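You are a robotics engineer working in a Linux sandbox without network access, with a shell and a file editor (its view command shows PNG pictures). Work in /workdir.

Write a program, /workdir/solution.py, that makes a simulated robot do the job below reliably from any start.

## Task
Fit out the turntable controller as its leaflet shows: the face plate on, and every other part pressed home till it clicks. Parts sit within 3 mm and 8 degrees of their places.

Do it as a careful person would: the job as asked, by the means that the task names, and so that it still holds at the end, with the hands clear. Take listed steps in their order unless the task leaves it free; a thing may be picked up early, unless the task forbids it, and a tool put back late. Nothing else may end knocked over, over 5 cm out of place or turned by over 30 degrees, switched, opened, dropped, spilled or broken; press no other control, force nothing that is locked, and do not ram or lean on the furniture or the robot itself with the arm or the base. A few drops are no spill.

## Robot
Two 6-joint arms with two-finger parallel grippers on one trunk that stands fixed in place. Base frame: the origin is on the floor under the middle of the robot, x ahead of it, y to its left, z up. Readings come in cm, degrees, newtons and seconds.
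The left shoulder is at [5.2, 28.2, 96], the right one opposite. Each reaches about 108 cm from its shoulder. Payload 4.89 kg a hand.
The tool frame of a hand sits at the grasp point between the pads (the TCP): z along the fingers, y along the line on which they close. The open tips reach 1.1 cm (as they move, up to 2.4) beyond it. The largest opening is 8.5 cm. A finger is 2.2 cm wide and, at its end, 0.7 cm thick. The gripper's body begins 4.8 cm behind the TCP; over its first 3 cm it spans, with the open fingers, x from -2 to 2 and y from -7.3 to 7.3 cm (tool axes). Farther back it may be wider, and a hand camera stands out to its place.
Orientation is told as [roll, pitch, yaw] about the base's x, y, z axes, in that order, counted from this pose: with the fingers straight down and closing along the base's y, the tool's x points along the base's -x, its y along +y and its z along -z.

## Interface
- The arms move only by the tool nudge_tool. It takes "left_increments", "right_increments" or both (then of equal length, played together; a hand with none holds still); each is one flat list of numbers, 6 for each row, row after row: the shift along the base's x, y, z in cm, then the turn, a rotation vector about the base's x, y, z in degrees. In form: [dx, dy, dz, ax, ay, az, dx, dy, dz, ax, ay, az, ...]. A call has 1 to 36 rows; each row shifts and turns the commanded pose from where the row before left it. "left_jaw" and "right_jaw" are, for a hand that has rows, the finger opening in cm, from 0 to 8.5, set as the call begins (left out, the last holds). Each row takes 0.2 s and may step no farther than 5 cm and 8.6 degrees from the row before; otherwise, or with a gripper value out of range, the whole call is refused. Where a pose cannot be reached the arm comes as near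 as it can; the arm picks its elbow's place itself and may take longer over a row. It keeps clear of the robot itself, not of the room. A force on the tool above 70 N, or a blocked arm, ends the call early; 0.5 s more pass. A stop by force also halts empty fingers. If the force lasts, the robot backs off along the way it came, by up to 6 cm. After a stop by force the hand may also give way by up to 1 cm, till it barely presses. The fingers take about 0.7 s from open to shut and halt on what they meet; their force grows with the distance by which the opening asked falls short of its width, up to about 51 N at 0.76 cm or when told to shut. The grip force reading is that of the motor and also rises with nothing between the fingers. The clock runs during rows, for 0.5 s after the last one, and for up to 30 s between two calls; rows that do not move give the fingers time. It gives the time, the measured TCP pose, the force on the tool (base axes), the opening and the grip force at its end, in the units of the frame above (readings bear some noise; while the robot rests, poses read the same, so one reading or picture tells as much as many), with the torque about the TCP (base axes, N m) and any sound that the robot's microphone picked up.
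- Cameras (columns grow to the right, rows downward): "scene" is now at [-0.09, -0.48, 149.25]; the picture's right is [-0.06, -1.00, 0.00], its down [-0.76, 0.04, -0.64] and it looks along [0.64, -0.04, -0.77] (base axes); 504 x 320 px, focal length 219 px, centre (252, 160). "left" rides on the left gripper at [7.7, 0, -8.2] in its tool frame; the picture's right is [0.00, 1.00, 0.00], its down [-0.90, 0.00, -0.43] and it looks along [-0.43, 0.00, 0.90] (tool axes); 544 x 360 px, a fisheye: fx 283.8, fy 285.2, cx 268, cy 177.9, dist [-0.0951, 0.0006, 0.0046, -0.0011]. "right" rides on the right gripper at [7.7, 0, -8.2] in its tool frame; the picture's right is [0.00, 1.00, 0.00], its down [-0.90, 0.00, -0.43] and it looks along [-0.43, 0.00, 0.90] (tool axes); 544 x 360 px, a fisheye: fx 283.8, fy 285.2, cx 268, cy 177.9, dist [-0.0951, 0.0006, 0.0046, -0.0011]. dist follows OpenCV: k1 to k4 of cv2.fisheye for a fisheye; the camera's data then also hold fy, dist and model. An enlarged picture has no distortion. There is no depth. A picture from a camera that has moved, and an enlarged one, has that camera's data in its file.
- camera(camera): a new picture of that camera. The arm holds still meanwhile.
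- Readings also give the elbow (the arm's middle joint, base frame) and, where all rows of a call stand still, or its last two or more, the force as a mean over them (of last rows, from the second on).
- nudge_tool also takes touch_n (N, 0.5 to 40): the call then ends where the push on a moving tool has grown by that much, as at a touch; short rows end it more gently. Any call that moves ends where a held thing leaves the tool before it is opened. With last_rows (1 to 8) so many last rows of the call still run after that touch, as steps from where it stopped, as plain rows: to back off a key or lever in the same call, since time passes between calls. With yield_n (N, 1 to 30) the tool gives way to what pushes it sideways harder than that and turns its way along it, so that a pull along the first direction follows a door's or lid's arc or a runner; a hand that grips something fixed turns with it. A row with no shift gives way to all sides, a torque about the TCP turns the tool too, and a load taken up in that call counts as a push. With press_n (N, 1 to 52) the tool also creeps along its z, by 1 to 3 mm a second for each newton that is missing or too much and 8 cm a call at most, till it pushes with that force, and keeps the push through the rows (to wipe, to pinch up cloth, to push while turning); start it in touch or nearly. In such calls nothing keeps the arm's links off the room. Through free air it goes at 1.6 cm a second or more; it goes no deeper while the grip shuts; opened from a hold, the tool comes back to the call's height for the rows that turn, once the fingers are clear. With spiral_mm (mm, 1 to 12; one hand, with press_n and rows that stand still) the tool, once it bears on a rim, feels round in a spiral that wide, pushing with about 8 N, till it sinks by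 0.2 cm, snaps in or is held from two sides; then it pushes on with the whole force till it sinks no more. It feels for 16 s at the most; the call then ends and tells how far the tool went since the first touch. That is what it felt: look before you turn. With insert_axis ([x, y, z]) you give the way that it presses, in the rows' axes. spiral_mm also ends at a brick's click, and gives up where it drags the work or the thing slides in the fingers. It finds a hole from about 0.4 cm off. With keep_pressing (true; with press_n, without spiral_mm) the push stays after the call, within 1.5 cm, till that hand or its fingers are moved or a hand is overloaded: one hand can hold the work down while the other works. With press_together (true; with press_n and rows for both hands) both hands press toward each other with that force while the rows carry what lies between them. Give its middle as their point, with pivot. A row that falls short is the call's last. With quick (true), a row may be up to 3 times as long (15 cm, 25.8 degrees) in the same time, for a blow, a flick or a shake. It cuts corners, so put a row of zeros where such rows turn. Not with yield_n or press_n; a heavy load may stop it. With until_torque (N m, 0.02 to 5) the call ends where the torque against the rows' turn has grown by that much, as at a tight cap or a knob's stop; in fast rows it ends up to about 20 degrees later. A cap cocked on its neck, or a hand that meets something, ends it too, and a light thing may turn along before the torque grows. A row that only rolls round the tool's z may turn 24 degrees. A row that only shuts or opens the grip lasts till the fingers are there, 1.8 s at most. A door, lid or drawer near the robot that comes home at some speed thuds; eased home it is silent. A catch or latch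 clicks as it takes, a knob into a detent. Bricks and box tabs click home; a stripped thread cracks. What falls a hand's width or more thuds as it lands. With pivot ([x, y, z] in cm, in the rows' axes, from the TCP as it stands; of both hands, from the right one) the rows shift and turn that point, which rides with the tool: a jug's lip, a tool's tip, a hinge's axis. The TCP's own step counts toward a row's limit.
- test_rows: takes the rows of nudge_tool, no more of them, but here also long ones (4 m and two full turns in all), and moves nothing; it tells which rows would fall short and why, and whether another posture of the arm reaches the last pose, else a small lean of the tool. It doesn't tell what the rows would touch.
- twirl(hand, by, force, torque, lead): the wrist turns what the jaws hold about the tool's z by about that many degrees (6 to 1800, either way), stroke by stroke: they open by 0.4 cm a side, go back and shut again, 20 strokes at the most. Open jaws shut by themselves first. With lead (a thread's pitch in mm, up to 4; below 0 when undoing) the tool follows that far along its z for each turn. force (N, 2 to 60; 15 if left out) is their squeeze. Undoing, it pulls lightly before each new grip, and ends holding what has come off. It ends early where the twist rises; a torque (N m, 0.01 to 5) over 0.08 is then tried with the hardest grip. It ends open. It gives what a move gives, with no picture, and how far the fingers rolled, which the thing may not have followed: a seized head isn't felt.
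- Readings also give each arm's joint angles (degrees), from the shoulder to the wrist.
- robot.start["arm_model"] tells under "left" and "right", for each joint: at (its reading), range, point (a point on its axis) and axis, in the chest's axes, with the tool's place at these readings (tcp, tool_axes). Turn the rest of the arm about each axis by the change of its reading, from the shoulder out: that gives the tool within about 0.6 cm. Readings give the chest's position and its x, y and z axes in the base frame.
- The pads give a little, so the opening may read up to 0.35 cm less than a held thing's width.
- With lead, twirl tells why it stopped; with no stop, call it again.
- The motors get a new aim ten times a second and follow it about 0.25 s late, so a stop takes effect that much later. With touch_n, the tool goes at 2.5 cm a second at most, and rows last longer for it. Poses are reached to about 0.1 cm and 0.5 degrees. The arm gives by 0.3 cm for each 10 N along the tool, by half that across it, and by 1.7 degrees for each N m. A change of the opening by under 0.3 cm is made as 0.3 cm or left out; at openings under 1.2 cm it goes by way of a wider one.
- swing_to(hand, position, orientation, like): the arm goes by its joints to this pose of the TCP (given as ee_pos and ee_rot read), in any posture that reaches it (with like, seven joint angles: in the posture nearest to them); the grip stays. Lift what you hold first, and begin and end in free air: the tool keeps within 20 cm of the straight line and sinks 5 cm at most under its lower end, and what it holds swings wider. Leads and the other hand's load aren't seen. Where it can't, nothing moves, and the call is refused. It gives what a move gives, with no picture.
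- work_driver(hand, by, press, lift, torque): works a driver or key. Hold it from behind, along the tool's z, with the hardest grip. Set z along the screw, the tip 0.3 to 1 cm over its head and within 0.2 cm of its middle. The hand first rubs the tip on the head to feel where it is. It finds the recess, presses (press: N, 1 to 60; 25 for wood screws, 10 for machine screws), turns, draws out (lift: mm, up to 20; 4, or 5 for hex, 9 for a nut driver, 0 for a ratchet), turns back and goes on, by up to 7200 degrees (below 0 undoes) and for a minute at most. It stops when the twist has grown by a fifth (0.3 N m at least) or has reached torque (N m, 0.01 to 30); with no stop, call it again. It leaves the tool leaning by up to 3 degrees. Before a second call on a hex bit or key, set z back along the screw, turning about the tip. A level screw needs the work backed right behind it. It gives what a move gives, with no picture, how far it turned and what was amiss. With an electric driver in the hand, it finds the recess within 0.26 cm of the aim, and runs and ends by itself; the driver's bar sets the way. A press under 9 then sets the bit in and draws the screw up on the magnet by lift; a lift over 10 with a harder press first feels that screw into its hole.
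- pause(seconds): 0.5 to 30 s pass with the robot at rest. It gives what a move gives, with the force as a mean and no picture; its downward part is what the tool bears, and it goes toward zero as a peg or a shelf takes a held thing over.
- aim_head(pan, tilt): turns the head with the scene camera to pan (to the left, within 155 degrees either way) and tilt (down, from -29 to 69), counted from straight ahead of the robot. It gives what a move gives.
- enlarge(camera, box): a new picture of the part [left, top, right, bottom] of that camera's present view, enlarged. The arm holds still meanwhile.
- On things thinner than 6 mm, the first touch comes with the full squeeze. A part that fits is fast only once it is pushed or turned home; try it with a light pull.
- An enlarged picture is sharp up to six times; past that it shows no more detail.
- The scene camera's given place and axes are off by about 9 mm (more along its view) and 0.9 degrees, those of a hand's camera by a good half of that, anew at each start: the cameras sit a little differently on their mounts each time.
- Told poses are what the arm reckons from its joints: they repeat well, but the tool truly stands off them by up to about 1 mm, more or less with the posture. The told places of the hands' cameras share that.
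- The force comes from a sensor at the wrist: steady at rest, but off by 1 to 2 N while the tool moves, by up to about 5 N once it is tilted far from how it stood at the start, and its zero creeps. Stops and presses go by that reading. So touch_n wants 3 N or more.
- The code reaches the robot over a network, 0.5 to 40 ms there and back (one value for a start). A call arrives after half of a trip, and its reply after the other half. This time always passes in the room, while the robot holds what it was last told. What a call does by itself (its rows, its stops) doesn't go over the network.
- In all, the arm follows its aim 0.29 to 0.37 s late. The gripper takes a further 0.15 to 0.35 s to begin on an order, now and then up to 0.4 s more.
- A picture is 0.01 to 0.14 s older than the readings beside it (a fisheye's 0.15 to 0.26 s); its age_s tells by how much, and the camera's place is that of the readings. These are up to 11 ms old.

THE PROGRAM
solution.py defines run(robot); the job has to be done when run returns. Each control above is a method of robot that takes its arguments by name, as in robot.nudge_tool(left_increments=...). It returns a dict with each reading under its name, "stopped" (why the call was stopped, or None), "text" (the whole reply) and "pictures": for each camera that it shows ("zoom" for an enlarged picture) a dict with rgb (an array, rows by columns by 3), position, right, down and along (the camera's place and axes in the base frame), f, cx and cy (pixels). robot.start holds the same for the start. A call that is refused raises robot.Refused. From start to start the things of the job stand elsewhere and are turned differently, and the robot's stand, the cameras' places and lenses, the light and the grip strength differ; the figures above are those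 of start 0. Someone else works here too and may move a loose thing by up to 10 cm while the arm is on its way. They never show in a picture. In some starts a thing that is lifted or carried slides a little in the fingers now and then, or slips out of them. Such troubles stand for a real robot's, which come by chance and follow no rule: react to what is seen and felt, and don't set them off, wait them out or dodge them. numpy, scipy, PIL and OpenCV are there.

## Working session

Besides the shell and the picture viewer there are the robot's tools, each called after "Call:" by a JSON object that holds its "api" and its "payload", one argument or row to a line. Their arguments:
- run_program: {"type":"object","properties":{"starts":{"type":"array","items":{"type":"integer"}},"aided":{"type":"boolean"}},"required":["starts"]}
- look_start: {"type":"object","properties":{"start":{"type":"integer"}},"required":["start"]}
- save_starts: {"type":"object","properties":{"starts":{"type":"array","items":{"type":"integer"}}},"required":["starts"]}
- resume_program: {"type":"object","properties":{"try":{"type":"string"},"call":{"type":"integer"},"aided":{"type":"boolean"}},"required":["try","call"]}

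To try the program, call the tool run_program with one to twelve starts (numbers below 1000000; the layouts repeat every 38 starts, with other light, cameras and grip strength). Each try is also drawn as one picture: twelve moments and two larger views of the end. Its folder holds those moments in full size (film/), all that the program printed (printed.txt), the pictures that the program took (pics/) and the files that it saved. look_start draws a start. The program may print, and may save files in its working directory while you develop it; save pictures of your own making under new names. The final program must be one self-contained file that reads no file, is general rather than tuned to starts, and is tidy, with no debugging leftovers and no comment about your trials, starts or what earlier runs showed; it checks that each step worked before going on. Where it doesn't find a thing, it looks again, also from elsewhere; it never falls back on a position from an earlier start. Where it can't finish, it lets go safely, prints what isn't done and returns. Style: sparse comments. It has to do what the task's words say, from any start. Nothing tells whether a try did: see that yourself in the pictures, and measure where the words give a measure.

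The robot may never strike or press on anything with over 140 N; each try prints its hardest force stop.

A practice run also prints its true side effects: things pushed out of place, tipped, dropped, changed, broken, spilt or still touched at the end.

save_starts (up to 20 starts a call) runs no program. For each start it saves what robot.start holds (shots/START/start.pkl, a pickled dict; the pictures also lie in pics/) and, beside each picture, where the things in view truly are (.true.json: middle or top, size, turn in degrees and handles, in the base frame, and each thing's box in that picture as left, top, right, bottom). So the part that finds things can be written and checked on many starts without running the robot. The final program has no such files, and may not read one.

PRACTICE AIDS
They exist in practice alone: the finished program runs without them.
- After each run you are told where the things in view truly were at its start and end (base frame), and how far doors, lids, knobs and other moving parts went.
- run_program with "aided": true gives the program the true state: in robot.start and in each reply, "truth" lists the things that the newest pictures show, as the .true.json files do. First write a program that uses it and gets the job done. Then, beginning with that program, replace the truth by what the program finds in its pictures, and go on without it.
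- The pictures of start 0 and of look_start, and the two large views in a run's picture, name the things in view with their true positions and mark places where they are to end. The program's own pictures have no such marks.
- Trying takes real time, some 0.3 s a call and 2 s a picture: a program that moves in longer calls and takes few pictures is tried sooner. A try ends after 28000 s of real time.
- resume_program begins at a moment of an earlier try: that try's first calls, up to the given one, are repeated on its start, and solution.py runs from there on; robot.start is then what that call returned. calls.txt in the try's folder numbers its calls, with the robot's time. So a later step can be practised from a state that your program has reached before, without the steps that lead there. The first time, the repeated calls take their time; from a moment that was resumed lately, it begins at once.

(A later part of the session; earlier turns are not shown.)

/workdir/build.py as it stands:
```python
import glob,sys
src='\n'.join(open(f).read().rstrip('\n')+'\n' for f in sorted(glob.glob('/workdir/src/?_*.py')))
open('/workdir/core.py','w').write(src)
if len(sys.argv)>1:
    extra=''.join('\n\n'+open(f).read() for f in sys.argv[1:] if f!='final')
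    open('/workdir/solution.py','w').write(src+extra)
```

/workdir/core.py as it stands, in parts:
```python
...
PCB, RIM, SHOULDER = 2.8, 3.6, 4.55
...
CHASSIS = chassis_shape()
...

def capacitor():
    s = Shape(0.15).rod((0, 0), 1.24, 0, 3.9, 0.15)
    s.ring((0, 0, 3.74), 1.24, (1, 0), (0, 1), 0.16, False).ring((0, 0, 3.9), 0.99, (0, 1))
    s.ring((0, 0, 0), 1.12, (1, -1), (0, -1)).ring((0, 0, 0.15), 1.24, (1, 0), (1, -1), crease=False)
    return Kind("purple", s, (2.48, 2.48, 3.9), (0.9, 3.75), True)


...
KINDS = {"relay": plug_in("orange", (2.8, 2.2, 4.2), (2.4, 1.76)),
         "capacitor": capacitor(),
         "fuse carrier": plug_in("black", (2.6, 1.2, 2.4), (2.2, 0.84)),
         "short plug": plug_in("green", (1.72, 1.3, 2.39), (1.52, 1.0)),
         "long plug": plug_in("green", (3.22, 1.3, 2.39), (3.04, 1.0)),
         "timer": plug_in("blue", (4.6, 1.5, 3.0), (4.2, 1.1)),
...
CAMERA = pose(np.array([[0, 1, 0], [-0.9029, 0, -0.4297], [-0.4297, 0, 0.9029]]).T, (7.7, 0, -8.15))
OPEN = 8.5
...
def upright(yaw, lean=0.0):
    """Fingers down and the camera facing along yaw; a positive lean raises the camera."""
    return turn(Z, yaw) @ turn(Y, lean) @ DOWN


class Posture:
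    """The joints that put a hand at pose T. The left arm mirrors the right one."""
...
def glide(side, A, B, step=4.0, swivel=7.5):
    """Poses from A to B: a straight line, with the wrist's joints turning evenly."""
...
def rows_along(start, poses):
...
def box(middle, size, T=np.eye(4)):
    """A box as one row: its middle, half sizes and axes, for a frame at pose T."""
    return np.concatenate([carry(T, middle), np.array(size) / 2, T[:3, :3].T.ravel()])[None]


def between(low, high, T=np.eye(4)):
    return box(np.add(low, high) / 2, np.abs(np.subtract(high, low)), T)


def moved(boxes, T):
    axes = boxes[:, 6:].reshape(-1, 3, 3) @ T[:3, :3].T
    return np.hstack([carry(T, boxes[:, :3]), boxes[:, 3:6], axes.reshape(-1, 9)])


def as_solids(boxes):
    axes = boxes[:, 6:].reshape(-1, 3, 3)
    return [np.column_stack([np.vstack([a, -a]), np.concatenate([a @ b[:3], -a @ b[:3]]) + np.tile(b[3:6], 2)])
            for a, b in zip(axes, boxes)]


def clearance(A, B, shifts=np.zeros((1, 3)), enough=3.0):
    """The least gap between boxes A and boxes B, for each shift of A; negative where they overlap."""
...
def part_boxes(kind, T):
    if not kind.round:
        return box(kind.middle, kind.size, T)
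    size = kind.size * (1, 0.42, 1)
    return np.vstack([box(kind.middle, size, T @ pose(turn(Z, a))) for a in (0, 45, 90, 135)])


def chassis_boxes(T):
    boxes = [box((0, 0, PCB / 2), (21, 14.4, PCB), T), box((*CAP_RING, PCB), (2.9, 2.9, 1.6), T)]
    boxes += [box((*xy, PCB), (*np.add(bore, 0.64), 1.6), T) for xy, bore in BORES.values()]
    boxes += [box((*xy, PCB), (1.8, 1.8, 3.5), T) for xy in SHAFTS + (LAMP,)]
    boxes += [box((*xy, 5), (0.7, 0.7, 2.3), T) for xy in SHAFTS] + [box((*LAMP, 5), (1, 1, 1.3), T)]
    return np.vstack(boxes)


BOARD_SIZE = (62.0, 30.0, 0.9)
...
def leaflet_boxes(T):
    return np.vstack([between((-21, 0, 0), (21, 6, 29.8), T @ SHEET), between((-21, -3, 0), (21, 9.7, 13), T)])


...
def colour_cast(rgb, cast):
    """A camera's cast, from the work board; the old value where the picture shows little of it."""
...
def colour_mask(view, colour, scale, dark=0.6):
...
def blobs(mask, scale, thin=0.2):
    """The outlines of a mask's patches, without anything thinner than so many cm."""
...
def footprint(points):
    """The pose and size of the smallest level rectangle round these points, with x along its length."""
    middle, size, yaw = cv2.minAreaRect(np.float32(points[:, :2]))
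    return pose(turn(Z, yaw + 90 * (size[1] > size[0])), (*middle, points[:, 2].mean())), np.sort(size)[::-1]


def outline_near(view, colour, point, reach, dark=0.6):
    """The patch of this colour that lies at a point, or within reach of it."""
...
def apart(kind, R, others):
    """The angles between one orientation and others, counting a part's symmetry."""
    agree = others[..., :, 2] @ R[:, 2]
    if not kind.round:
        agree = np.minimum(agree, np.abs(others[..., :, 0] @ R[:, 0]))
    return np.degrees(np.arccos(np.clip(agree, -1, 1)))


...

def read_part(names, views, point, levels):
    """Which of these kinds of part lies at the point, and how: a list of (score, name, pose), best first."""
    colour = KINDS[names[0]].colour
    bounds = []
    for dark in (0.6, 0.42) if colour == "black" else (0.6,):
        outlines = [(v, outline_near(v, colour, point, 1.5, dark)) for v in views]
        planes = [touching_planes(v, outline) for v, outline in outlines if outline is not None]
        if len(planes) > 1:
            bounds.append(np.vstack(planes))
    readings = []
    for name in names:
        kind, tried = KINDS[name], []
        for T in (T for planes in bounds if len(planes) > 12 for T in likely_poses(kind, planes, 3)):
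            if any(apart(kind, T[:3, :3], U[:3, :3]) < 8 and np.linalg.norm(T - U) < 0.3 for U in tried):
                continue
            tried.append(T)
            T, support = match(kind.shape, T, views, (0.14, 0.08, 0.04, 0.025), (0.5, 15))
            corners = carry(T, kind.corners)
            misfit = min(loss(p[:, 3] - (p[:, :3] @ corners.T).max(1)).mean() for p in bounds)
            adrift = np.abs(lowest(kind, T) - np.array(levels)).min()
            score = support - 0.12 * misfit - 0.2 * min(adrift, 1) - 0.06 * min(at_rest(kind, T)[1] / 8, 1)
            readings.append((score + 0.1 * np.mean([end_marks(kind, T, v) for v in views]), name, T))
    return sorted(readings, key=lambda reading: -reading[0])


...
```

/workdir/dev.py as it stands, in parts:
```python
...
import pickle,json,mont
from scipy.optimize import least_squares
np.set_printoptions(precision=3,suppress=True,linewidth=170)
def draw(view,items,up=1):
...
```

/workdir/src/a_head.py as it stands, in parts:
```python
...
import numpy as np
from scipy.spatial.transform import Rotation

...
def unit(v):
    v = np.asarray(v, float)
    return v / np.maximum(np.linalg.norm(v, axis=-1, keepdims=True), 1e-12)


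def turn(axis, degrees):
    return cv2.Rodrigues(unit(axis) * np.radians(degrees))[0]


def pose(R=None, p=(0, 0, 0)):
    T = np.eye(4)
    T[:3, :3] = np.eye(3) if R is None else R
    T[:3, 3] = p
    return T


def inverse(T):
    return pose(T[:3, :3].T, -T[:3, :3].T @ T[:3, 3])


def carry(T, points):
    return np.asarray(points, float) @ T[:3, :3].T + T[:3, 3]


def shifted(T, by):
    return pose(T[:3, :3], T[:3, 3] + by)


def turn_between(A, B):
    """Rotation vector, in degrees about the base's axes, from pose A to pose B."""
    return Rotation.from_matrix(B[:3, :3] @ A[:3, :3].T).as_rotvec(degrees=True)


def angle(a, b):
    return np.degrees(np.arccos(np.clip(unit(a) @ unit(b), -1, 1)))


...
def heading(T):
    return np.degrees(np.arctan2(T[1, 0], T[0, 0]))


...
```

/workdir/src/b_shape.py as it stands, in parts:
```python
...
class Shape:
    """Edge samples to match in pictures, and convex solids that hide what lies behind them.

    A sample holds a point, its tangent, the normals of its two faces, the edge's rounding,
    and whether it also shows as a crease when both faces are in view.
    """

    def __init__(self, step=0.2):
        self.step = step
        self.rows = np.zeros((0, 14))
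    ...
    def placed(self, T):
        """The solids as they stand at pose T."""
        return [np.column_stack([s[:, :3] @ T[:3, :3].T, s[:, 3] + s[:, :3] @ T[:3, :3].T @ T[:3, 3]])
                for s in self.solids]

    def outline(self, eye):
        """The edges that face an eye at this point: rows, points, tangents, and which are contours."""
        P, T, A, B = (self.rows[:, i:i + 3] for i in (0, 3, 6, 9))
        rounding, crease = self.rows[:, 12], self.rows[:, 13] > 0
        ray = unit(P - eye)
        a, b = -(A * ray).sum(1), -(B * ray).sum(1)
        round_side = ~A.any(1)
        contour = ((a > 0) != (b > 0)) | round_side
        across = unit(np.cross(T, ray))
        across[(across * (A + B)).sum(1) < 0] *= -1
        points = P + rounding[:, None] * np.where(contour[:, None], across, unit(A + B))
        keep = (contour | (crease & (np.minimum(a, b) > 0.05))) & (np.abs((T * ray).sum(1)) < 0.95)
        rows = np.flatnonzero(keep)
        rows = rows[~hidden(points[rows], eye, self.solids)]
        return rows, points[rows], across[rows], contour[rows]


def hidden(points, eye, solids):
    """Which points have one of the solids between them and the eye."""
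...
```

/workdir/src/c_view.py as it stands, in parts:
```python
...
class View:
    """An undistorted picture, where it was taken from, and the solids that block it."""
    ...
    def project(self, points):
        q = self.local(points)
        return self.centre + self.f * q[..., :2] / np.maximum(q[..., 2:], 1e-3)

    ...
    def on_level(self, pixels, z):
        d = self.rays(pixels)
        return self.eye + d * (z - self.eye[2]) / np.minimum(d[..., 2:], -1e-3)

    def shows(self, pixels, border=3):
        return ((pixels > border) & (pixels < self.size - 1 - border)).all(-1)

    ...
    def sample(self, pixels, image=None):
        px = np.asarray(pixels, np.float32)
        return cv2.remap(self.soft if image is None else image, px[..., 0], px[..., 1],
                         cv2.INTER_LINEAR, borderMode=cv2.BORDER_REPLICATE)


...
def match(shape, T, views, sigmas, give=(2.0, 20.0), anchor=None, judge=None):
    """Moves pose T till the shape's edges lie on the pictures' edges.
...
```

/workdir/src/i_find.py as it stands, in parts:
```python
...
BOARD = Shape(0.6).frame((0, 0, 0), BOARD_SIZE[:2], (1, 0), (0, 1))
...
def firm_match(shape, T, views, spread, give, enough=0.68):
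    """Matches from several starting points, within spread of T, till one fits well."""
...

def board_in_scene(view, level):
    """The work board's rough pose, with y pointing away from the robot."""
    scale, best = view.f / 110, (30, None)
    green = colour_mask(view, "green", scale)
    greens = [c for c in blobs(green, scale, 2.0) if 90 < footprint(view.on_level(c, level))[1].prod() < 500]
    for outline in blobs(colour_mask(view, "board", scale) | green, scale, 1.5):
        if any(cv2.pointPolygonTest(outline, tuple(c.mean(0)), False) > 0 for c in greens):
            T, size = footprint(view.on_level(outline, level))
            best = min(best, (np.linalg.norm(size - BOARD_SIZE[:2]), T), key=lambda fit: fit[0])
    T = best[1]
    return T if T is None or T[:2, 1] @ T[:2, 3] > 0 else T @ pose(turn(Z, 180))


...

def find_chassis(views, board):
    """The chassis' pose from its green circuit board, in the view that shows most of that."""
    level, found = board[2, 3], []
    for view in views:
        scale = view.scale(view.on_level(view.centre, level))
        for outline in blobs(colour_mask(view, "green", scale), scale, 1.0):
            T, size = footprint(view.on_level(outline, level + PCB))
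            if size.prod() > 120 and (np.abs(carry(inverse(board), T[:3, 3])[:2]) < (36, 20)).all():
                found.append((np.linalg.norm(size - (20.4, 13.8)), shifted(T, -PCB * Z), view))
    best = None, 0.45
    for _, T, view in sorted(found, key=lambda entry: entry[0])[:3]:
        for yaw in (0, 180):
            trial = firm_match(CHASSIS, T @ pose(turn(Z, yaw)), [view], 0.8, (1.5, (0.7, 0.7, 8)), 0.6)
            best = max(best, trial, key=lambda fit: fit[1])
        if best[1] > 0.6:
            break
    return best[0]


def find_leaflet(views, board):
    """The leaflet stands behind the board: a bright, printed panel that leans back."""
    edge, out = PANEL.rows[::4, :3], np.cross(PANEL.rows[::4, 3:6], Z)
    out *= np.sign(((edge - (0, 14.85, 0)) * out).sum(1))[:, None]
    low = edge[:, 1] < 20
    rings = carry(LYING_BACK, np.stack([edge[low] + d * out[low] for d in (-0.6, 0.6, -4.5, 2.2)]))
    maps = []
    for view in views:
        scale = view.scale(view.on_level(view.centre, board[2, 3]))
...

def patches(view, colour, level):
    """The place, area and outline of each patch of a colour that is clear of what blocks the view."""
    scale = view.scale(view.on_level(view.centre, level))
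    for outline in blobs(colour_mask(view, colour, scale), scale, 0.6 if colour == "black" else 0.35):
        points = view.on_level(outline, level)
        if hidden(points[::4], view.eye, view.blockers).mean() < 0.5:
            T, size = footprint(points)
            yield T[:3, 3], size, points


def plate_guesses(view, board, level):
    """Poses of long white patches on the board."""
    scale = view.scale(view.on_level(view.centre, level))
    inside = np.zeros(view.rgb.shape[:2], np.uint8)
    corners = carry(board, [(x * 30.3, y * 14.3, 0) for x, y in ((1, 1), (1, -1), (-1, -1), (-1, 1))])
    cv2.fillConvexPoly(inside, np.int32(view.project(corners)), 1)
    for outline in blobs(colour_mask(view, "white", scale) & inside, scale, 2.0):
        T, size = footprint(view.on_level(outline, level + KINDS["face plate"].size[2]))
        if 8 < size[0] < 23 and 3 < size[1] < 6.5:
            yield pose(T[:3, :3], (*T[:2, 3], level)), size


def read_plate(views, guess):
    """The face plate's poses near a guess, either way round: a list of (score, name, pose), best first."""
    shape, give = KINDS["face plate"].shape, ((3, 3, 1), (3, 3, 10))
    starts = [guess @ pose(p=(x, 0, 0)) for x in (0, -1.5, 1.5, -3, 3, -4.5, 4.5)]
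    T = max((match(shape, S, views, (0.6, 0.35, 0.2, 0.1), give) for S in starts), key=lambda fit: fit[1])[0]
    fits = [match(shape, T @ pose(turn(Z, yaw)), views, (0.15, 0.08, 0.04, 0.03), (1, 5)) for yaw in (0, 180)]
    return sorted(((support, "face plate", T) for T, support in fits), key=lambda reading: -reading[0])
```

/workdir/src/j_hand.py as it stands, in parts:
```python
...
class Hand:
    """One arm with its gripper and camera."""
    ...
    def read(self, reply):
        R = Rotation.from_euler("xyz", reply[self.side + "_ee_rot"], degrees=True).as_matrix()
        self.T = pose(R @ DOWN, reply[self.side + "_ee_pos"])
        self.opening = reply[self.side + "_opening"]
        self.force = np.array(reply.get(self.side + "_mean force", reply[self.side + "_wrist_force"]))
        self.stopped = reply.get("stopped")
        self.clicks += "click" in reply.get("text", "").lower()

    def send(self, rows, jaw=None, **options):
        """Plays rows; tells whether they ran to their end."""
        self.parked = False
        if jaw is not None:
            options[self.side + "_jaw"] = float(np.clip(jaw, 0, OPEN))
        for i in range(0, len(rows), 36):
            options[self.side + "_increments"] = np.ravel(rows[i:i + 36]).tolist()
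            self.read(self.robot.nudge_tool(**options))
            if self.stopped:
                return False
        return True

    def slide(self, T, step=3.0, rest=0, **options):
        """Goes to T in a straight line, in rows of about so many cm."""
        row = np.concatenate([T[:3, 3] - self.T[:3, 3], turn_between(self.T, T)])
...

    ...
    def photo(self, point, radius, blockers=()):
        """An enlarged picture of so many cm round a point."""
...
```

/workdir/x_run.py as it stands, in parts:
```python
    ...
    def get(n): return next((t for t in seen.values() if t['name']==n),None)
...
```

```bash
cd /workdir && python3 - <<'E'
s=open('src/b_shape.py').read()
s=s.replace('''    def outline(self, eye):''','''    def joined(self, other, T):
        """This shape with another one at pose T."""
        both, rows = Shape(), other.rows[::2].copy()
        rows[:, :12] = (rows[:, :12].reshape(-1, 3) @ T[:3, :3].T).reshape(-1, 12)
        rows[:, :3] += T[:3, 3]
        both.rows, both.solids = np.vstack([self.rows, rows]), self.solids + other.placed(T)
        return both

    def outline(self, eye):''').replace("other.rows[::2].copy()","other.rows.copy()")
open('src/b_shape.py','w').write(s)
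s=open('src/i_find.py').read()
s=s.replace('def find_chassis(views, board):','def find_chassis(shape, views, board):').replace('''        for yaw in (0, 180):
            trial = firm_match(CHASSIS, T @ pose(turn(Z, yaw)), [view], 0.8, (1.5, (0.7, 0.7, 8)), 0.6)
            best = max(best, trial, key=lambda fit: fit[1])
''','''        for yaw in (0, 180):
            guess = T @ pose(turn(Z, yaw)) @ pose(p=(0, min(size[1] - 13.8, 0) / 2, 0))
            best = max(best, firm_match(shape, guess, [view], 0.8, (1.5, (0.7, 0.7, 8)), 0.6), key=lambda fit: fit[1])
''').replace('shifted(T, -PCB * Z), view))','shifted(T, -PCB * Z), size, view))').replace('for _, T, view in sorted(found','for _, T, size, view in sorted(found')
s+='''

def calibration(shape, views, T):
    """The camera's true seat on its mount and the chassis' pose, from views of the chassis; and the misfit."""
    marks = np.array([(x, y, z) for x in (-8, 8) for y in (-6, 6) for z in (PCB, SHOULDER)])
    fits = [(view, *firm_match(shape, T, [view], 0.8, (1.5, (0.8, 0.8, 2)))) for view in views]
    fits = [(view, match(shape, U, [view], (0.05, 0.03))[0]) for view, U, support in fits if support > 0.55]
    seen = [(view, view.project(carry(U, marks))) for view, U in fits]

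    def six(x):
        return pose(Rotation.from_rotvec(x[3:], degrees=True).as_matrix(), x[:3])

    def misfit(x):
        errors = [x[:3] / 5, x[3:5] / 0.15, x[5:6] / 5, x[6:] / 0.6]
        for view, pixels in seen:
            view.T = view.told @ six(x[6:])
            errors.append((view.project(carry(T @ six(x[:6]), marks)) - pixels).ravel() / view.scale(T[:3, 3]) / 0.05)
        return np.concatenate(errors)

    best = least_squares(misfit, np.zeros(12), loss="soft_l1")
    return six(best.x[6:]), T @ six(best.x[:6]), 0.05 * best.fun[12:].std() if len(seen) > 2 else np.inf
'''
open('src/i_find.py','w').write(s)
s=open('src/a_head.py').read()
s=s.replace('from scipy.spatial','from scipy.optimize import least_squares\nfrom scipy.spatial')
open('src/a_head.py','w').write(s)
E
cat > src/k_bench.py <<'E'

# ---------------------------------------------------------------- the bench

BENCH_HEIGHT = 75.0
HEADROOM = 8.5
KIT = ["relay", "capacitor", "fuse carrier", "fuse carrier", "short plug", "long plug", "timer",
       "face plate", "knob", "knob", "lens"]


class GiveUp(Exception):
    pass


class Part:
    """A part: at first a coloured patch, after a close look a kind with a pose."""

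    def __init__(self, colour, point, name=None, T=None):
        self.colour, self.point, self.name, self.T = colour, point, name, T
        self.shifts = 0

    @property
    def kind(self):
        return KINDS[self.name]

    def put(self, T):
        self.T, self.point = T, carry(T, self.kind.middle)

    def boxes(self):
        return part_boxes(self.kind, self.T) if self.name else box(self.point, (3, 3, 2.5))


class Bench:
    """Where things are, and how the hands get about and look at them."""

    def __init__(self, robot):
        self.robot = robot
        self.hands = [Hand(robot, "right"), Hand(robot, "left")]
        self.hand = None
        self.board = self.chassis = self.leaflet = None
        self.assembly = CHASSIS
        self.fitted, self.loose, self.cloth = [], [], np.zeros((0, 15))
        self.rays = {}

    @property
    def level(self):
        return self.board[2, 3]

    def ground(self):
        return np.vstack([between((-150, -60, -30), (150, 150, -BOARD_SIZE[2]), self.board),
                          box((0, 0, -5), (*BOARD_SIZE[:2], 10), self.board)])

    def standing(self):
        """What stands on the table and has to be kept clear of; beyond the board's ends nothing is known."""
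        boxes = [between((side * 51, y, 0), (side * 120, 70, top), self.board)
                 for side in (-1, 1) for y, top in ((-20, 9), (12, 27))]
        boxes.append(between((-51, 17, 0), (51, 60, 27), self.board) if self.leaflet is None
                     else leaflet_boxes(self.leaflet))
        if self.chassis is not None:
            boxes += [chassis_boxes(self.chassis)] + [moved(part.boxes(), self.chassis) for part in self.fitted]
        return np.vstack(boxes)

    def clutter(self, but=None):
        return np.vstack([self.cloth] + [part.boxes() for part in self.loose if part is not but])

    def airspace(self):
        """What a travelling hand has to stay out of."""
        return np.vstack([self.standing(), between((-150, -60, -30), (150, 150, HEADROOM), self.board)])

    def screens(self):
        """The solids that can hide a loose part."""
        boxes = [] if self.leaflet is None else [leaflet_boxes(self.leaflet)]
        boxes += [] if self.chassis is None else [chassis_boxes(self.chassis)[:1]]
        return as_solids(np.vstack(boxes)) if boxes else []

    # -- getting about

    def route(self, hand, goal):
        room = self.airspace()

        def gap(T):
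            return clearance(hand.boxes(T, OPEN), room)[0] if Posture(hand.side, T).ok else -9

        need = min(1.2, max(gap(hand.T), -0.5) - 0.3, gap(goal) - 0.3)
        for lift, inward in ((0, 0), (4, 0), (9, 0), (5, 8), (16, 0), (12, 14), (10, -10), (22, 8), (22, 22), (20, -14)):
            stops = [shifted(T, lift * Z + inward * unit((hand.base - T[:3, 3]) * (1, 1, 0))) for T in (hand.T, goal)]
            stops = [hand.T] + stops * (lift > 0) + [goal]
            poses = [T for a, b in zip(stops, stops[1:]) for T in glide(hand.side, a, b)]
            if need > -1 and all(gap(T) >= need for T in poses):
                return poses
        return None

    def over(self, hand, T, opening=None):
        """Pose T, raised till the hand is high enough to travel."""
        boxes = hand.boxes(T, opening)
        low = boxes[:, 2] - (np.abs(boxes[:, 8::3]) * boxes[:, 3:6]).sum(1)
        return shifted(T, max(self.level + HEADROOM + 0.6 - low.min(), 0) * Z)

    def travel(self, hand, goal, jaw=None):
        """Brings a hand to a pose in free air; tells whether it got there."""
        up = self.over(hand, hand.T)
        if up[2, 3] - hand.T[2, 3] > 0.8 and not hand.slide(up):
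            return False
        poses = self.route(hand, goal)
        if poses is None or not hand.send(rows_along(hand.T, poses) + [STILL] * 3, jaw):
            return False
        return np.linalg.norm(hand.T[:3, 3] - goal[:3, 3]) < 1 and np.linalg.norm(turn_between(hand.T, goal)) < 4

    def rest_pose(self, hand):
        for yaw in np.array([15, 45, 75]) * np.sign(hand.base[1]):
            T = pose(upright(yaw), hand.base + turn(Z, yaw) @ (40, 0, 18))
            if self.board is None or (np.abs(carry(inverse(self.board), T[:3, 3])[:2]) > (43, 30)).any():
                break
        return T

    def park(self, hand):
        goal = self.rest_pose(hand)
        if not hand.parked and np.linalg.norm(goal - hand.T) > 1 and not self.travel(hand, goal):
            self.withdraw(hand)
        hand.parked = True

    def withdraw(self, hand):
        """Straight up and back to the rest pose, with no need of a map."""
        goal = self.rest_pose(hand)
        back = 0.2 * (goal[:3, 3] - hand.T[:3, 3]) * (1, 1, 0)
        low = shifted(hand.T, np.clip(goal[2, 3] - hand.T[2, 3], 0, 8) * Z)
        high = pose(hand.T[:3, :3], (*(hand.T[:3, 3] + back)[:2], goal[2, 3]))
        hand.send(rows_along(hand.T, [low, high] + glide(hand.side, high, goal)))

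    def use(self, hand):
        """Makes this the working hand, with the other one out of its way."""
        for other in self.hands:
            if other is not hand:
                self.park(other)
        self.hand = hand
        if not hand.calibrated and self.chassis is not None:
            hand.calibrated = True
            self.calibrate(hand)

    # -- looking

    def viewpoints(self, hand, point, radius, distance):
        for yaw in range(0, 360, 30):
            for lean in (35, 22, 8, -8, -24):
                R = upright(yaw, lean)
                for off in (20, 5, -10) if radius < distance / 4 else (9,):
                    ray = R @ CAMERA[:3, :3] @ turn(X, off) @ Z
                    T = pose(R, point - distance * ray - R @ CAMERA[:3, 3])
                    arm = Posture(hand.side, T)
                    if arm.ok and angle(ray, -Z) < 52:
                        yield T, ray, arm.wrist

    def look(self, point, radius, distance, dislike, hands=None):
        """A view of a point from the reachable pose that dislike(pose, ray) rates lowest, or None."""
        choices = []
        for hand in hands or self.hands:
            now = Posture(hand.side, hand.T).wrist
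            extra = 0 if hand is self.hand else 25 + 0.1 * np.linalg.norm(point - hand.base)
            choices += [(dislike(T, ray) + 0.1 * np.linalg.norm(wrist - now) + extra, hand, T, ray)
                        for T, ray, wrist in self.viewpoints(hand, point, radius, distance)]
        room, screens, tries = self.airspace(), self.screens(), 0
        corners = point + 0.25 * radius * np.array([Z, X, -X, Y, -Y]) * (1, 1, 0)
        for _, hand, T, ray in sorted(choices, key=lambda choice: choice[0]):
            if clearance(hand.boxes(T, OPEN), room)[0] < 0.8 or tries > 3:
                continue
            if radius < 10 and hidden(corners, point - distance * ray, screens).mean() > 0.3:
                continue
            self.use(hand)
            if self.travel(hand, T, None if hand.load else OPEN):
                return hand.photo(point, radius)
            tries += 1
        return None

    def overview(self, x, y, hands=None):
        """A wide view of a place on the board, from a direction unlike the earlier ones."""
        rays = self.rays.setdefault((x, y), [])
        view = self.look(carry(self.board, (x, y, 0)), 20, 42, fresh(rays, 14, 25), hands)
        if view:
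            rays.append(view.T[:3, 2])
            view.cast = view.hand.cast = colour_cast(view.rgb, view.cast)
        return view

    def find_board(self):
        for hand in self.hands:
            self.withdraw(hand)
        for pan in (None, 0, -35, 35, -70, 70):
            if pan is not None:
                self.robot.aim_head(pan=pan, tilt=52)
            view = View(self.robot.camera(camera="scene")["pictures"]["scene"])
            self.board = board_in_scene(view, BENCH_HEIGHT)
            if self.board is not None:
                return
        raise GiveUp("the work board was not found")

    def find_chassis(self, hands=None):
        for x, y in ((0, 0), (0, 0), (-14, 0), (14, 0), (0, 8), (0, -8)):
            view = self.overview(x, y, hands)
            found = view and find_chassis(self.assembly, [view], self.board)
            if found is not None:
                self.chassis = pose(turn(Z, heading(found)), found[:3, 3])
                return
        raise GiveUp("the chassis was not found")

    def calibrate(self, hand):
        """Finds how the hand's camera sits on its mount, by looking at the chassis from several sides."""
        for _ in range(3):
            poses, views = [], []

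            def dislike(T, ray):
                spin = min([np.linalg.norm(turn_between(T, U)) for U in poses] + [90])
                lean = min([angle(T[:3, 2], U[:3, 2]) for U in poses] + [40])
                return max(angle(ray, -Z), 35) - 0.4 * spin - lean

            for _ in range(4):
                view = self.look(carry(self.chassis, PCB * Z), 11, 27, dislike, [hand])
                if view:
                    poses.append(hand.T)
                    views.append(view)
            correction, chassis, misfit = calibration(self.assembly, views, self.chassis)
            if misfit < 0.04:
                hand.correction, self.chassis = correction, pose(turn(Z, heading(chassis)), chassis[:3, 3])
                self.board[2, 3] = chassis[2, 3]
                return
            self.find_chassis([hand])

    def survey(self):
        """Maps the board, the leaflet and the cloth, and notes every patch that may be a loose part."""
        views = [self.overview(x, y) for x, y in ((-22, -4), (-22, 14), (0, 14), (0, -4), (22, -4), (22, 14))]
        views = [view for view in views if view]
        sigmas, give = (2, 1.2, 0.7, 0.4, 0.2, 0.1), ((5, 5, 0.001), (0.001, 0.001, 8))
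        self.board = match(BOARD, self.board, views, sigmas, give, judge=board_edge)[0]
        if self.leaflet is None:
            self.leaflet = find_leaflet(views, self.board)
        for view in views:
            view.blockers += self.screens()
        self.cloth = cloth_boxes(views, self.board)
        known, self.loose = [part for part in self.loose if part.name], []
        for colour, point, T in sightings(views, self.board):
            same = [p for p in known if p.colour == colour and np.linalg.norm(p.point - point) < 1.2]
            self.loose.append(same[0] if same else Part(colour, point, T=T))
            known = [p for p in known if p not in same[:1]]

    def inspect(self, part):
        """Looks closely at a part till its kind and pose are plain. If it isn't there, it is struck off."""
        names = [name for name in KINDS if KINDS[name].colour == part.colour]
        plate = part.colour == "white"
        views, rays, readings, sure = [], [], [], False
        while len(rays) < 4 and not sure:
            view = self.look(part.point, *((12.5, 28) if plate else (4.5, 22)), fresh(rays, 15, 45))
            if view is None:
                break
            rays.append(unit(part.point - view.eye))
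            if not plate:
                outline = outline_near(view, part.colour, part.point, 2.0)
                if outline is None and len(rays) > len(views) + 1:
                    break
                if outline is None:
                    continue
                if not views:
                    part.point = view.on_level(cv2.convexHull(outline)[:, 0].mean(0), part.point[2])
            views.append(view)
            if len(views) > 1:
                levels = (self.level, self.level - BOARD_SIZE[2])
                readings = read_plate(views, part.T) if plate else read_part(names, views, part.point, levels)
                sure = bool(readings) and readings[0][0] > 0.25 and lead(readings) > (0.02 if plate else 0.1)
        if readings and readings[0][0] > (0.4 if plate else 0.03):
            part.name = readings[0][1]
            part.put(readings[0][2])
            self.loose = [p for p in self.loose if p is part or p.colour != part.colour
                          or np.linalg.norm(p.point - part.point) > 0.8 * part.kind.radius]
            return True
        self.loose.remove(part)
        return False


def fresh(rays, slant, spread):
    """Rates a first view by how steep it is, later ones by how far they are from the earlier rays."""
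    def dislike(_, ray):
        if not rays:
            return 1.5 * max(angle(ray, -Z), slant)
        return -1.5 * min(spread, *(angle(ray, other) for other in rays)) + max(angle(ray, -Z) - spread, 0) / 2
    return dislike


def lead(readings):
    """By how much the best reading beats the best one that tells another story."""
    score, name, T = readings[0]
    rivals = [s for s, other, U in readings[1:]
              if other != name or name == "face plate" or apart(KINDS[name], T[:3, :3], U[:3, :3]) > 20]
    return score - max(rivals, default=-1)
E
python3 - <<'E'
s=open('/workdir/src/i_find.py').read()
a=s.index('def patches('); b=s.index('def plate_guesses')
s=s[:a]+'''def cloth_boxes(views, board):
    """Columns that hold the cloth: a purple heap, much larger than a part."""
    grid = np.array([(x, y, 1.0) for x in range(-51, 52, 3) for y in range(-21, 46, 3)])
    votes = np.zeros(len(grid))
    for view in views:
        scale = view.scale(view.on_level(view.centre, board[2, 3]))
        heaps = [c for c in blobs(colour_mask(view, "purple", scale), scale) if cv2.contourArea(c) > 22 * scale ** 2]
        mask = cv2.fillPoly(np.zeros(view.rgb.shape[:2], np.float32), [np.int32(c) for c in heaps], 1)
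        points = carry(board, grid)
        pixels = view.project(points)
        seen = view.shows(pixels) & ~hidden(points, view.eye, view.blockers)
        votes += seen * (view.sample(pixels[None], mask)[0] - 0.6)
    return np.vstack([np.zeros((0, 15))] + [box(p, (3, 3, 7), board) for p in grid[votes > 0]])


def sightings(views, board):
    """Patches that may be loose parts, as colour, place and for the plate a pose; the likeliest come first."""
    level, found = board[2, 3], []
    for view in views:
        scale = view.scale(view.on_level(view.centre, level))
        for colour in ("orange", "purple", "black", "green", "blue", "red"):
            for outline in blobs(colour_mask(view, colour, scale), scale, 0.6 if colour == "black" else 0.35):
                points = view.on_level(outline, level + 0.6)
                T, size = footprint(points)
                near = (np.abs(carry(inverse(board), T[:3, 3])[:2] - (0, 4)) < (43, 26)).all()
                if near and size[1] > 0.8 and size[0] < 8 and hidden(points, view.eye, view.blockers).mean() < 0.6:
                    whole = view.shows(outline, 1).all()
                    found.append((colour, T[:3, 3], None, min(size.prod(), 3) * (1 if whole else 0.1)))
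        found += [("white", T[:3, 3] + 0.75 * Z, T, size[0] ** 4) for T, size in plate_guesses(view, board, level)]
    groups = []
    for entry in sorted(found, key=lambda entry: -entry[3]):
        reach = 9 if entry[0] == "white" else 1.8
        group = next((g for g in groups if g[0][0] == entry[0] and np.linalg.norm(g[0][1] - entry[1]) < reach), None)
        groups.append([entry]) if group is None else group.append(entry)
    groups.sort(key=lambda group: -sum(entry[3] for entry in group))
    return [(g[0][0], np.average([e[1] for e in g], 0, [e[3] for e in g]), g[0][2]) for g in groups]


'''+s[b:]
open('/workdir/src/i_find.py','w').write(s)
E
cat > /workdir/x_log.py <<'E'
import pickle,time,traceback
LOG=[]; NPIC=[0]; SEEN={}
class Spy:
    def __init__(s,r): s._r=r; s.start=r.start; s.Refused=r.Refused; s.n=0; s.t=0; s.last=r.start
    def __getattr__(s,k):
        f=getattr(s._r,k)
        def call(**a):
            r=f(**a); s.n+=1; s.t=r.get('t',s.t); s.last=r
            for t in r.get('truth',[]): SEEN[(t['name'],round(t['centre'][0]/1.5),round(t['centre'][1]/1.5))]=t
            if k=='nudge_tool':
                h='left' if 'left_increments' in a else 'right'
                extra=[l for l in r['text'].split('\n') if not l.startswith(('left','right','chest','head','t:'))]
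                LOG.append(('move',s.n,s.t,h,len(a[h+'_increments'])//6,{q:v for q,v in a.items() if 'incr' not in q},r[h+'_ee_pos'],r[h+'_ee_rot'],r.get(h+'_mean force',r[h+'_wrist_force']),r[h+'_opening'],r['stopped'],extra))
            return r
        return call
SPY=[None]
def note(*a): LOG.append(('note',SPY[0].n,SPY[0].t,*a))
def pack(v): return dict(n=v.n,T=v.T.copy(),told=v.told,f=v.f,centre=v.centre,cast=v.cast,blockers=list(v.blockers))
_vi=View.__init__
def _init(s,*a,**k): _vi(s,*a,**k); s.n=SPY[0].n
View.__init__=_init
def plain(x):
    if isinstance(x,View): return pack(x)
    if isinstance(x,(list,tuple)): return [plain(y) for y in x]
    if isinstance(x,Kind): return next(n for n in KINDS if KINDS[n] is x)
    if isinstance(x,Shape): return next((n for n in KINDS if KINDS[n].shape is x),'assembly')
    if isinstance(x,Part): return dict(name=x.name,colour=x.colour,point=x.point,T=x.T)
    if isinstance(x,Hand): return x.side
    if isinstance(x,np.ndarray): return x.copy()
    if isinstance(x,(int,float,str,bool,type(None),np.floating,np.bool_)): return x
    return str(type(x))
def watch(owner,name):
    f=owner[name] if isinstance(owner,dict) else getattr(owner,name)
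    def g(*a,**k):
        before=plain(a); n=SPY[0].n; t0=time.process_time()
        try: r=f(*a,**k)
        except BaseException as e: LOG.append(('call',SPY[0].n,SPY[0].t,name,before,repr(e),n,0)); raise
        LOG.append(('call',SPY[0].n,SPY[0].t,name,before,plain(r),n,time.process_time()-t0)); return r
    owner.__setitem__(name,g) if isinstance(owner,dict) else setattr(owner,name,g)
for _n in('read_part','read_plate','calibration','find_leaflet','find_chassis','sightings','board_in_scene'): watch(globals(),_n)
watch(Bench,'inspect')
def logged(f):
    def run(robot):
        SPY[0]=Spy(robot)
        try: f(SPY[0])
        except Exception: traceback.print_exc()
        finally: pickle.dump((LOG,list(SEEN.values())),open('log.pkl','wb')); print('calls',SPY[0].n,'t',SPY[0].t,'cpu',round(time.process_time()))
    return run
E
cat > /workdir/x_look.py <<'E'
@logged
def run(robot):
    b=Bench(robot); b.find_board(); b.find_chassis(); b.use(b.hand); b.survey()
    note('map',b.board,b.chassis,b.leaflet,b.cloth)
    for p in sorted(b.loose,key=lambda p:-carry(inverse(b.board),p.point)[0]):
        if p in b.loose: b.inspect(p)
    note('parts',plain(b.loose))
    print(sorted(p.name for p in b.loose)==sorted(KIT),len(b.loose))
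E
cd /workdir && python3 build.py x_log.py x_look.py && python3 -c "import solution"
```

```text
(no output)
```

Call:
{"api": "run_program", "payload": {
  "starts": [9,20,27,34],
  "aided": true
}}

```text
start 9: the program ran to its end; ended at 314 s after 153 calls; force stops 0; side effects: none; picture: runs/010_start9/film.png
truly, at the start (base frame, cm): controller chassis middle [76.2, 2.5, 78.0], turned -44.0 degrees; face plate middle [54.6, 7.6, 75.6], turned -44.0 degrees; orange relay middle [54.5, 16.8, 76.0], turned 73.0 degrees; fuse carrier middle [87.9, -17.9, 75.5], turned 44.0 degrees; fuse carrier middle [83.9, -10.5, 75.5], turned -153.0 degrees; short terminal plug middle [62.0, 27.1, 75.5], turned -143.0 degrees; long terminal plug middle [68.0, 17.1, 75.5], turned 174.0 degrees; timer module middle [84.9, -23.7, 75.6], turned -34.0 degrees; round capacitor middle [72.0, 24.0, 76.1], turned -57.0 degrees; fluted knob middle [94.5, -14.5, 75.7], turned -121.0 degrees; fluted knob middle [76.5, -17.5, 75.7], turned -41.0 degrees; red lamp lens middle [98.1, 1.7, 74.8], turned 109.0 degrees; purple cloth middle [73.5, 39.9, 75.6], its own corners [[66.0, 49.6, 74.1], [78.2, 44.1, 74.1], [73.7, 29.8, 74.1], [70.5, 30.4, 74.1]], 26% lying open; blue work board middle [74.8, 1.1, 74.4], turned -44.0 degrees
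truly, at the end (base frame, cm): controller chassis middle [76.2, 2.5, 78.0], turned -44.0 degrees; face plate middle [54.6, 7.6, 75.6], turned -44.0 degrees; orange relay middle [54.5, 16.8, 76.0], turned 73.0 degrees; fuse carrier middle [87.9, -17.9, 75.5], turned 44.0 degrees; fuse carrier middle [83.9, -10.5, 75.5], turned -153.0 degrees; short terminal plug middle [62.0, 27.1, 75.5], turned -143.0 degrees; long terminal plug middle [68.0, 17.1, 75.5], turned 174.0 degrees; timer module middle [84.9, -23.7, 75.6], turned -34.0 degrees; round capacitor middle [72.0, 24.0, 76.1], turned -57.0 degrees; fluted knob middle [94.5, -14.5, 75.7], turned -121.0 degrees; fluted knob middle [76.5, -17.5, 75.7], turned -41.0 degrees; red lamp lens middle [98.1, 1.7, 74.8], turned 109.0 degrees
False 10
calls 153 t 313.8 cpu 27

start 20: the program ran to its end; ended at 318 s after 151 calls; force stops 0; side effects: none; picture: runs/010_start20/film.png
truly, at the start (base frame, cm): controller chassis middle [76.1, -14.0, 78.0], turned -118.0 degrees; face plate middle [54.1, -5.3, 75.6], turned -45.0 degrees; orange relay middle [72.2, 10.0, 76.0], turned -130.0 degrees; fuse carrier middle [96.5, -28.8, 75.5], turned -77.0 degrees; fuse carrier middle [73.8, -33.9, 75.2], turned -67.0 degrees; short terminal plug middle [62.8, -3.2, 75.5], turned -125.0 degrees; long terminal plug middle [61.0, 7.0, 75.5], turned -132.0 degrees; timer module middle [101.5, -18.9, 75.6], turned 94.0 degrees; round capacitor middle [54.9, 7.0, 76.1], turned -39.0 degrees; fluted knob middle [82.8, -33.3, 75.7], turned 158.0 degrees; fluted knob middle [86.8, -30.0, 75.7], turned 19.0 degrees; red lamp lens middle [99.3, -10.0, 74.8], turned -124.0 degrees; purple cloth middle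 [73.5, 25.7, 75.6], its own corners [[66.0, 35.5, 74.1], [78.2, 30.0, 74.1], [73.7, 15.6, 74.1], [70.5, 16.3, 74.1]], 26% lying open; blue work board middle [74.2, -12.0, 74.4], turned -45.0 degrees
truly, at the end (base frame, cm): controller chassis middle [76.1, -14.0, 78.0], turned -118.0 degrees; face plate middle [54.1, -5.3, 75.6], turned -45.0 degrees; orange relay middle [72.2, 10.0, 76.0], turned -130.0 degrees; fuse carrier middle [73.8, -33.9, 75.2], turned -67.0 degrees; short terminal plug middle [62.8, -3.2, 75.5], turned -125.0 degrees; long terminal plug middle [61.0, 7.0, 75.5], turned -132.0 degrees; timer module middle [101.5, -18.9, 75.6], turned 94.0 degrees; round capacitor middle [54.9, 7.0, 76.1], turned -39.0 degrees; fluted knob middle [82.8, -33.3, 75.7], turned 158.0 degrees; fluted knob middle [86.8, -30.0, 75.7], turned 19.0 degrees; red lamp lens middle [99.3, -10.0, 74.8], turned -124.0 degrees; blue work board middle [74.2, -12.0, 74.4], turned -45.0 degrees
True 11
calls 151 t 317.9 cpu 30

start 27: the program ran to its end; ended at 277 s after 138 calls; force stops 0; side effects: none; picture: runs/010_start27/film.png
truly, at the start (base frame, cm): controller chassis middle [80.1, 1.2, 78.0], turned -39.0 degrees; face plate middle [57.3, 5.6, 75.6], turned -45.0 degrees; orange relay middle [58.4, 12.5, 76.0], turned -159.0 degrees; fuse carrier middle [91.5, -15.9, 75.5], turned 179.0 degrees; fuse carrier middle [85.2, -26.5, 75.5], turned 106.0 degrees; short terminal plug middle [81.1, 15.1, 75.5], turned -176.0 degrees; long terminal plug middle [58.0, 17.7, 75.5], turned -111.0 degrees; timer module middle [81.4, -18.0, 75.6], turned -26.0 degrees; round capacitor middle [64.1, 19.2, 76.1], turned -38.0 degrees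; fluted knob middle [96.9, -14.6, 75.7], turned -37.0 degrees; fluted knob middle [91.4, -24.3, 75.7], turned 5.0 degrees; red lamp lens middle [70.3, -19.3, 74.8], turned -65.0 degrees; purple cloth middle [77.1, 36.4, 75.6], its own corners [[69.6, 46.1, 74.1], [81.7, 40.6, 74.1], [77.2, 26.2, 74.1], [74.1, 26.9, 74.1]], 26% lying open; blue work board middle [77.4, -1.2, 74.4], turned -45.0 degrees
truly, at the end (base frame, cm): controller chassis middle [80.1, 1.2, 78.0], turned -39.0 degrees; face plate middle [57.3, 5.6, 75.6], turned -45.0 degrees; orange relay middle [58.4, 12.5, 76.0], turned -159.0 degrees; fuse carrier middle [91.5, -15.9, 75.5], turned 179.0 degrees; fuse carrier middle [85.2, -26.5, 75.5], turned 106.0 degrees; short terminal plug middle [81.1, 15.1, 75.5], turned -176.0 degrees; long terminal plug middle [58.0, 17.7, 75.5], turned -111.0 degrees; timer module middle [81.4, -18.0, 75.6], turned -26.0 degrees; round capacitor middle [64.1, 19.2, 76.1], turned -38.0 degrees; fluted knob middle [96.9, -14.6, 75.7], turned -37.0 degrees; fluted knob middle [91.4, -24.3, 75.7], turned 5.0 degrees; red lamp lens middle [70.3, -19.3, 74.8], turned -65.0 degrees; purple cloth middle [77.1, 36.4, 75.6], its own corners [[69.6, 46.1, 74.1], [81.7, 40.6, 74.1], [77.2, 26.2, 74.1], [74.1, 26.9, 74.1]], 26% lying open
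False 10
calls 138 t 277.5 cpu 21

start 34: the program ran to its end; ended at 278 s after 170 calls; force stops 0; side effects: none; picture: runs/010_start34/film.png
truly, at the start (base frame, cm): controller chassis middle [46.3, -40.8, 78.0], turned -88.0 degrees; face plate middle [34.1, -22.2, 75.6], turned -88.0 degrees; orange relay middle [53.4, -22.1, 76.0], turned 7.0 degrees; fuse carrier middle [33.0, -52.9, 75.5], turned -96.0 degrees; fuse carrier middle [39.2, -68.1, 75.5], turned -149.0 degrees; short terminal plug middle [34.4, -36.2, 75.5], turned 112.0 degrees; long terminal plug middle [56.0, -28.6, 75.5], turned 49.0 degrees; timer module middle [51.1, -56.3, 75.6], turned 131.0 degrees; round capacitor middle [40.0, -18.9, 76.1], turned 15.0 degrees; fluted knob middle [31.5, -64.0, 75.7], turned -18.0 degrees; fluted knob middle [29.7, -48.2, 75.7], turned -42.0 degrees; red lamp lens middle [56.4, -68.1, 75.7], turned -63.0 degrees; purple cloth middle [70.2, -13.8, 75.6], its own corners [[71.8, -1.6, 74.1], [76.5, -14.1, 74.1], [63.2, -21.0, 74.1], [61.4, -18.3, 74.1]], 26% lying open; blue work board middle [44.3, -40.8, 74.4], turned -88.0 degrees
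truly, at the end (base frame, cm): controller chassis middle [46.3, -40.8, 78.0], turned -88.0 degrees; face plate middle [34.1, -22.2, 75.6], turned -88.0 degrees; orange relay middle [53.4, -22.1, 76.0], turned 7.0 degrees; fuse carrier middle [33.0, -52.9, 75.5], turned -96.0 degrees; fuse carrier middle [39.2, -68.1, 75.5], turned -149.0 degrees; short terminal plug middle [34.4, -36.2, 75.5], turned 112.0 degrees; long terminal plug middle [56.0, -28.6, 75.5], turned 49.0 degrees; timer module middle [51.1, -56.3, 75.6], turned 131.0 degrees; round capacitor middle [40.0, -18.9, 76.1], turned 15.0 degrees; fluted knob middle [31.5, -64.0, 75.7], turned -18.0 degrees; fluted knob middle [29.7, -48.2, 75.7], turned -42.0 degrees; red lamp lens middle [56.4, -68.1, 75.7], turned -63.0 degrees
False 9
calls 170 t 277.8 cpu 16
```

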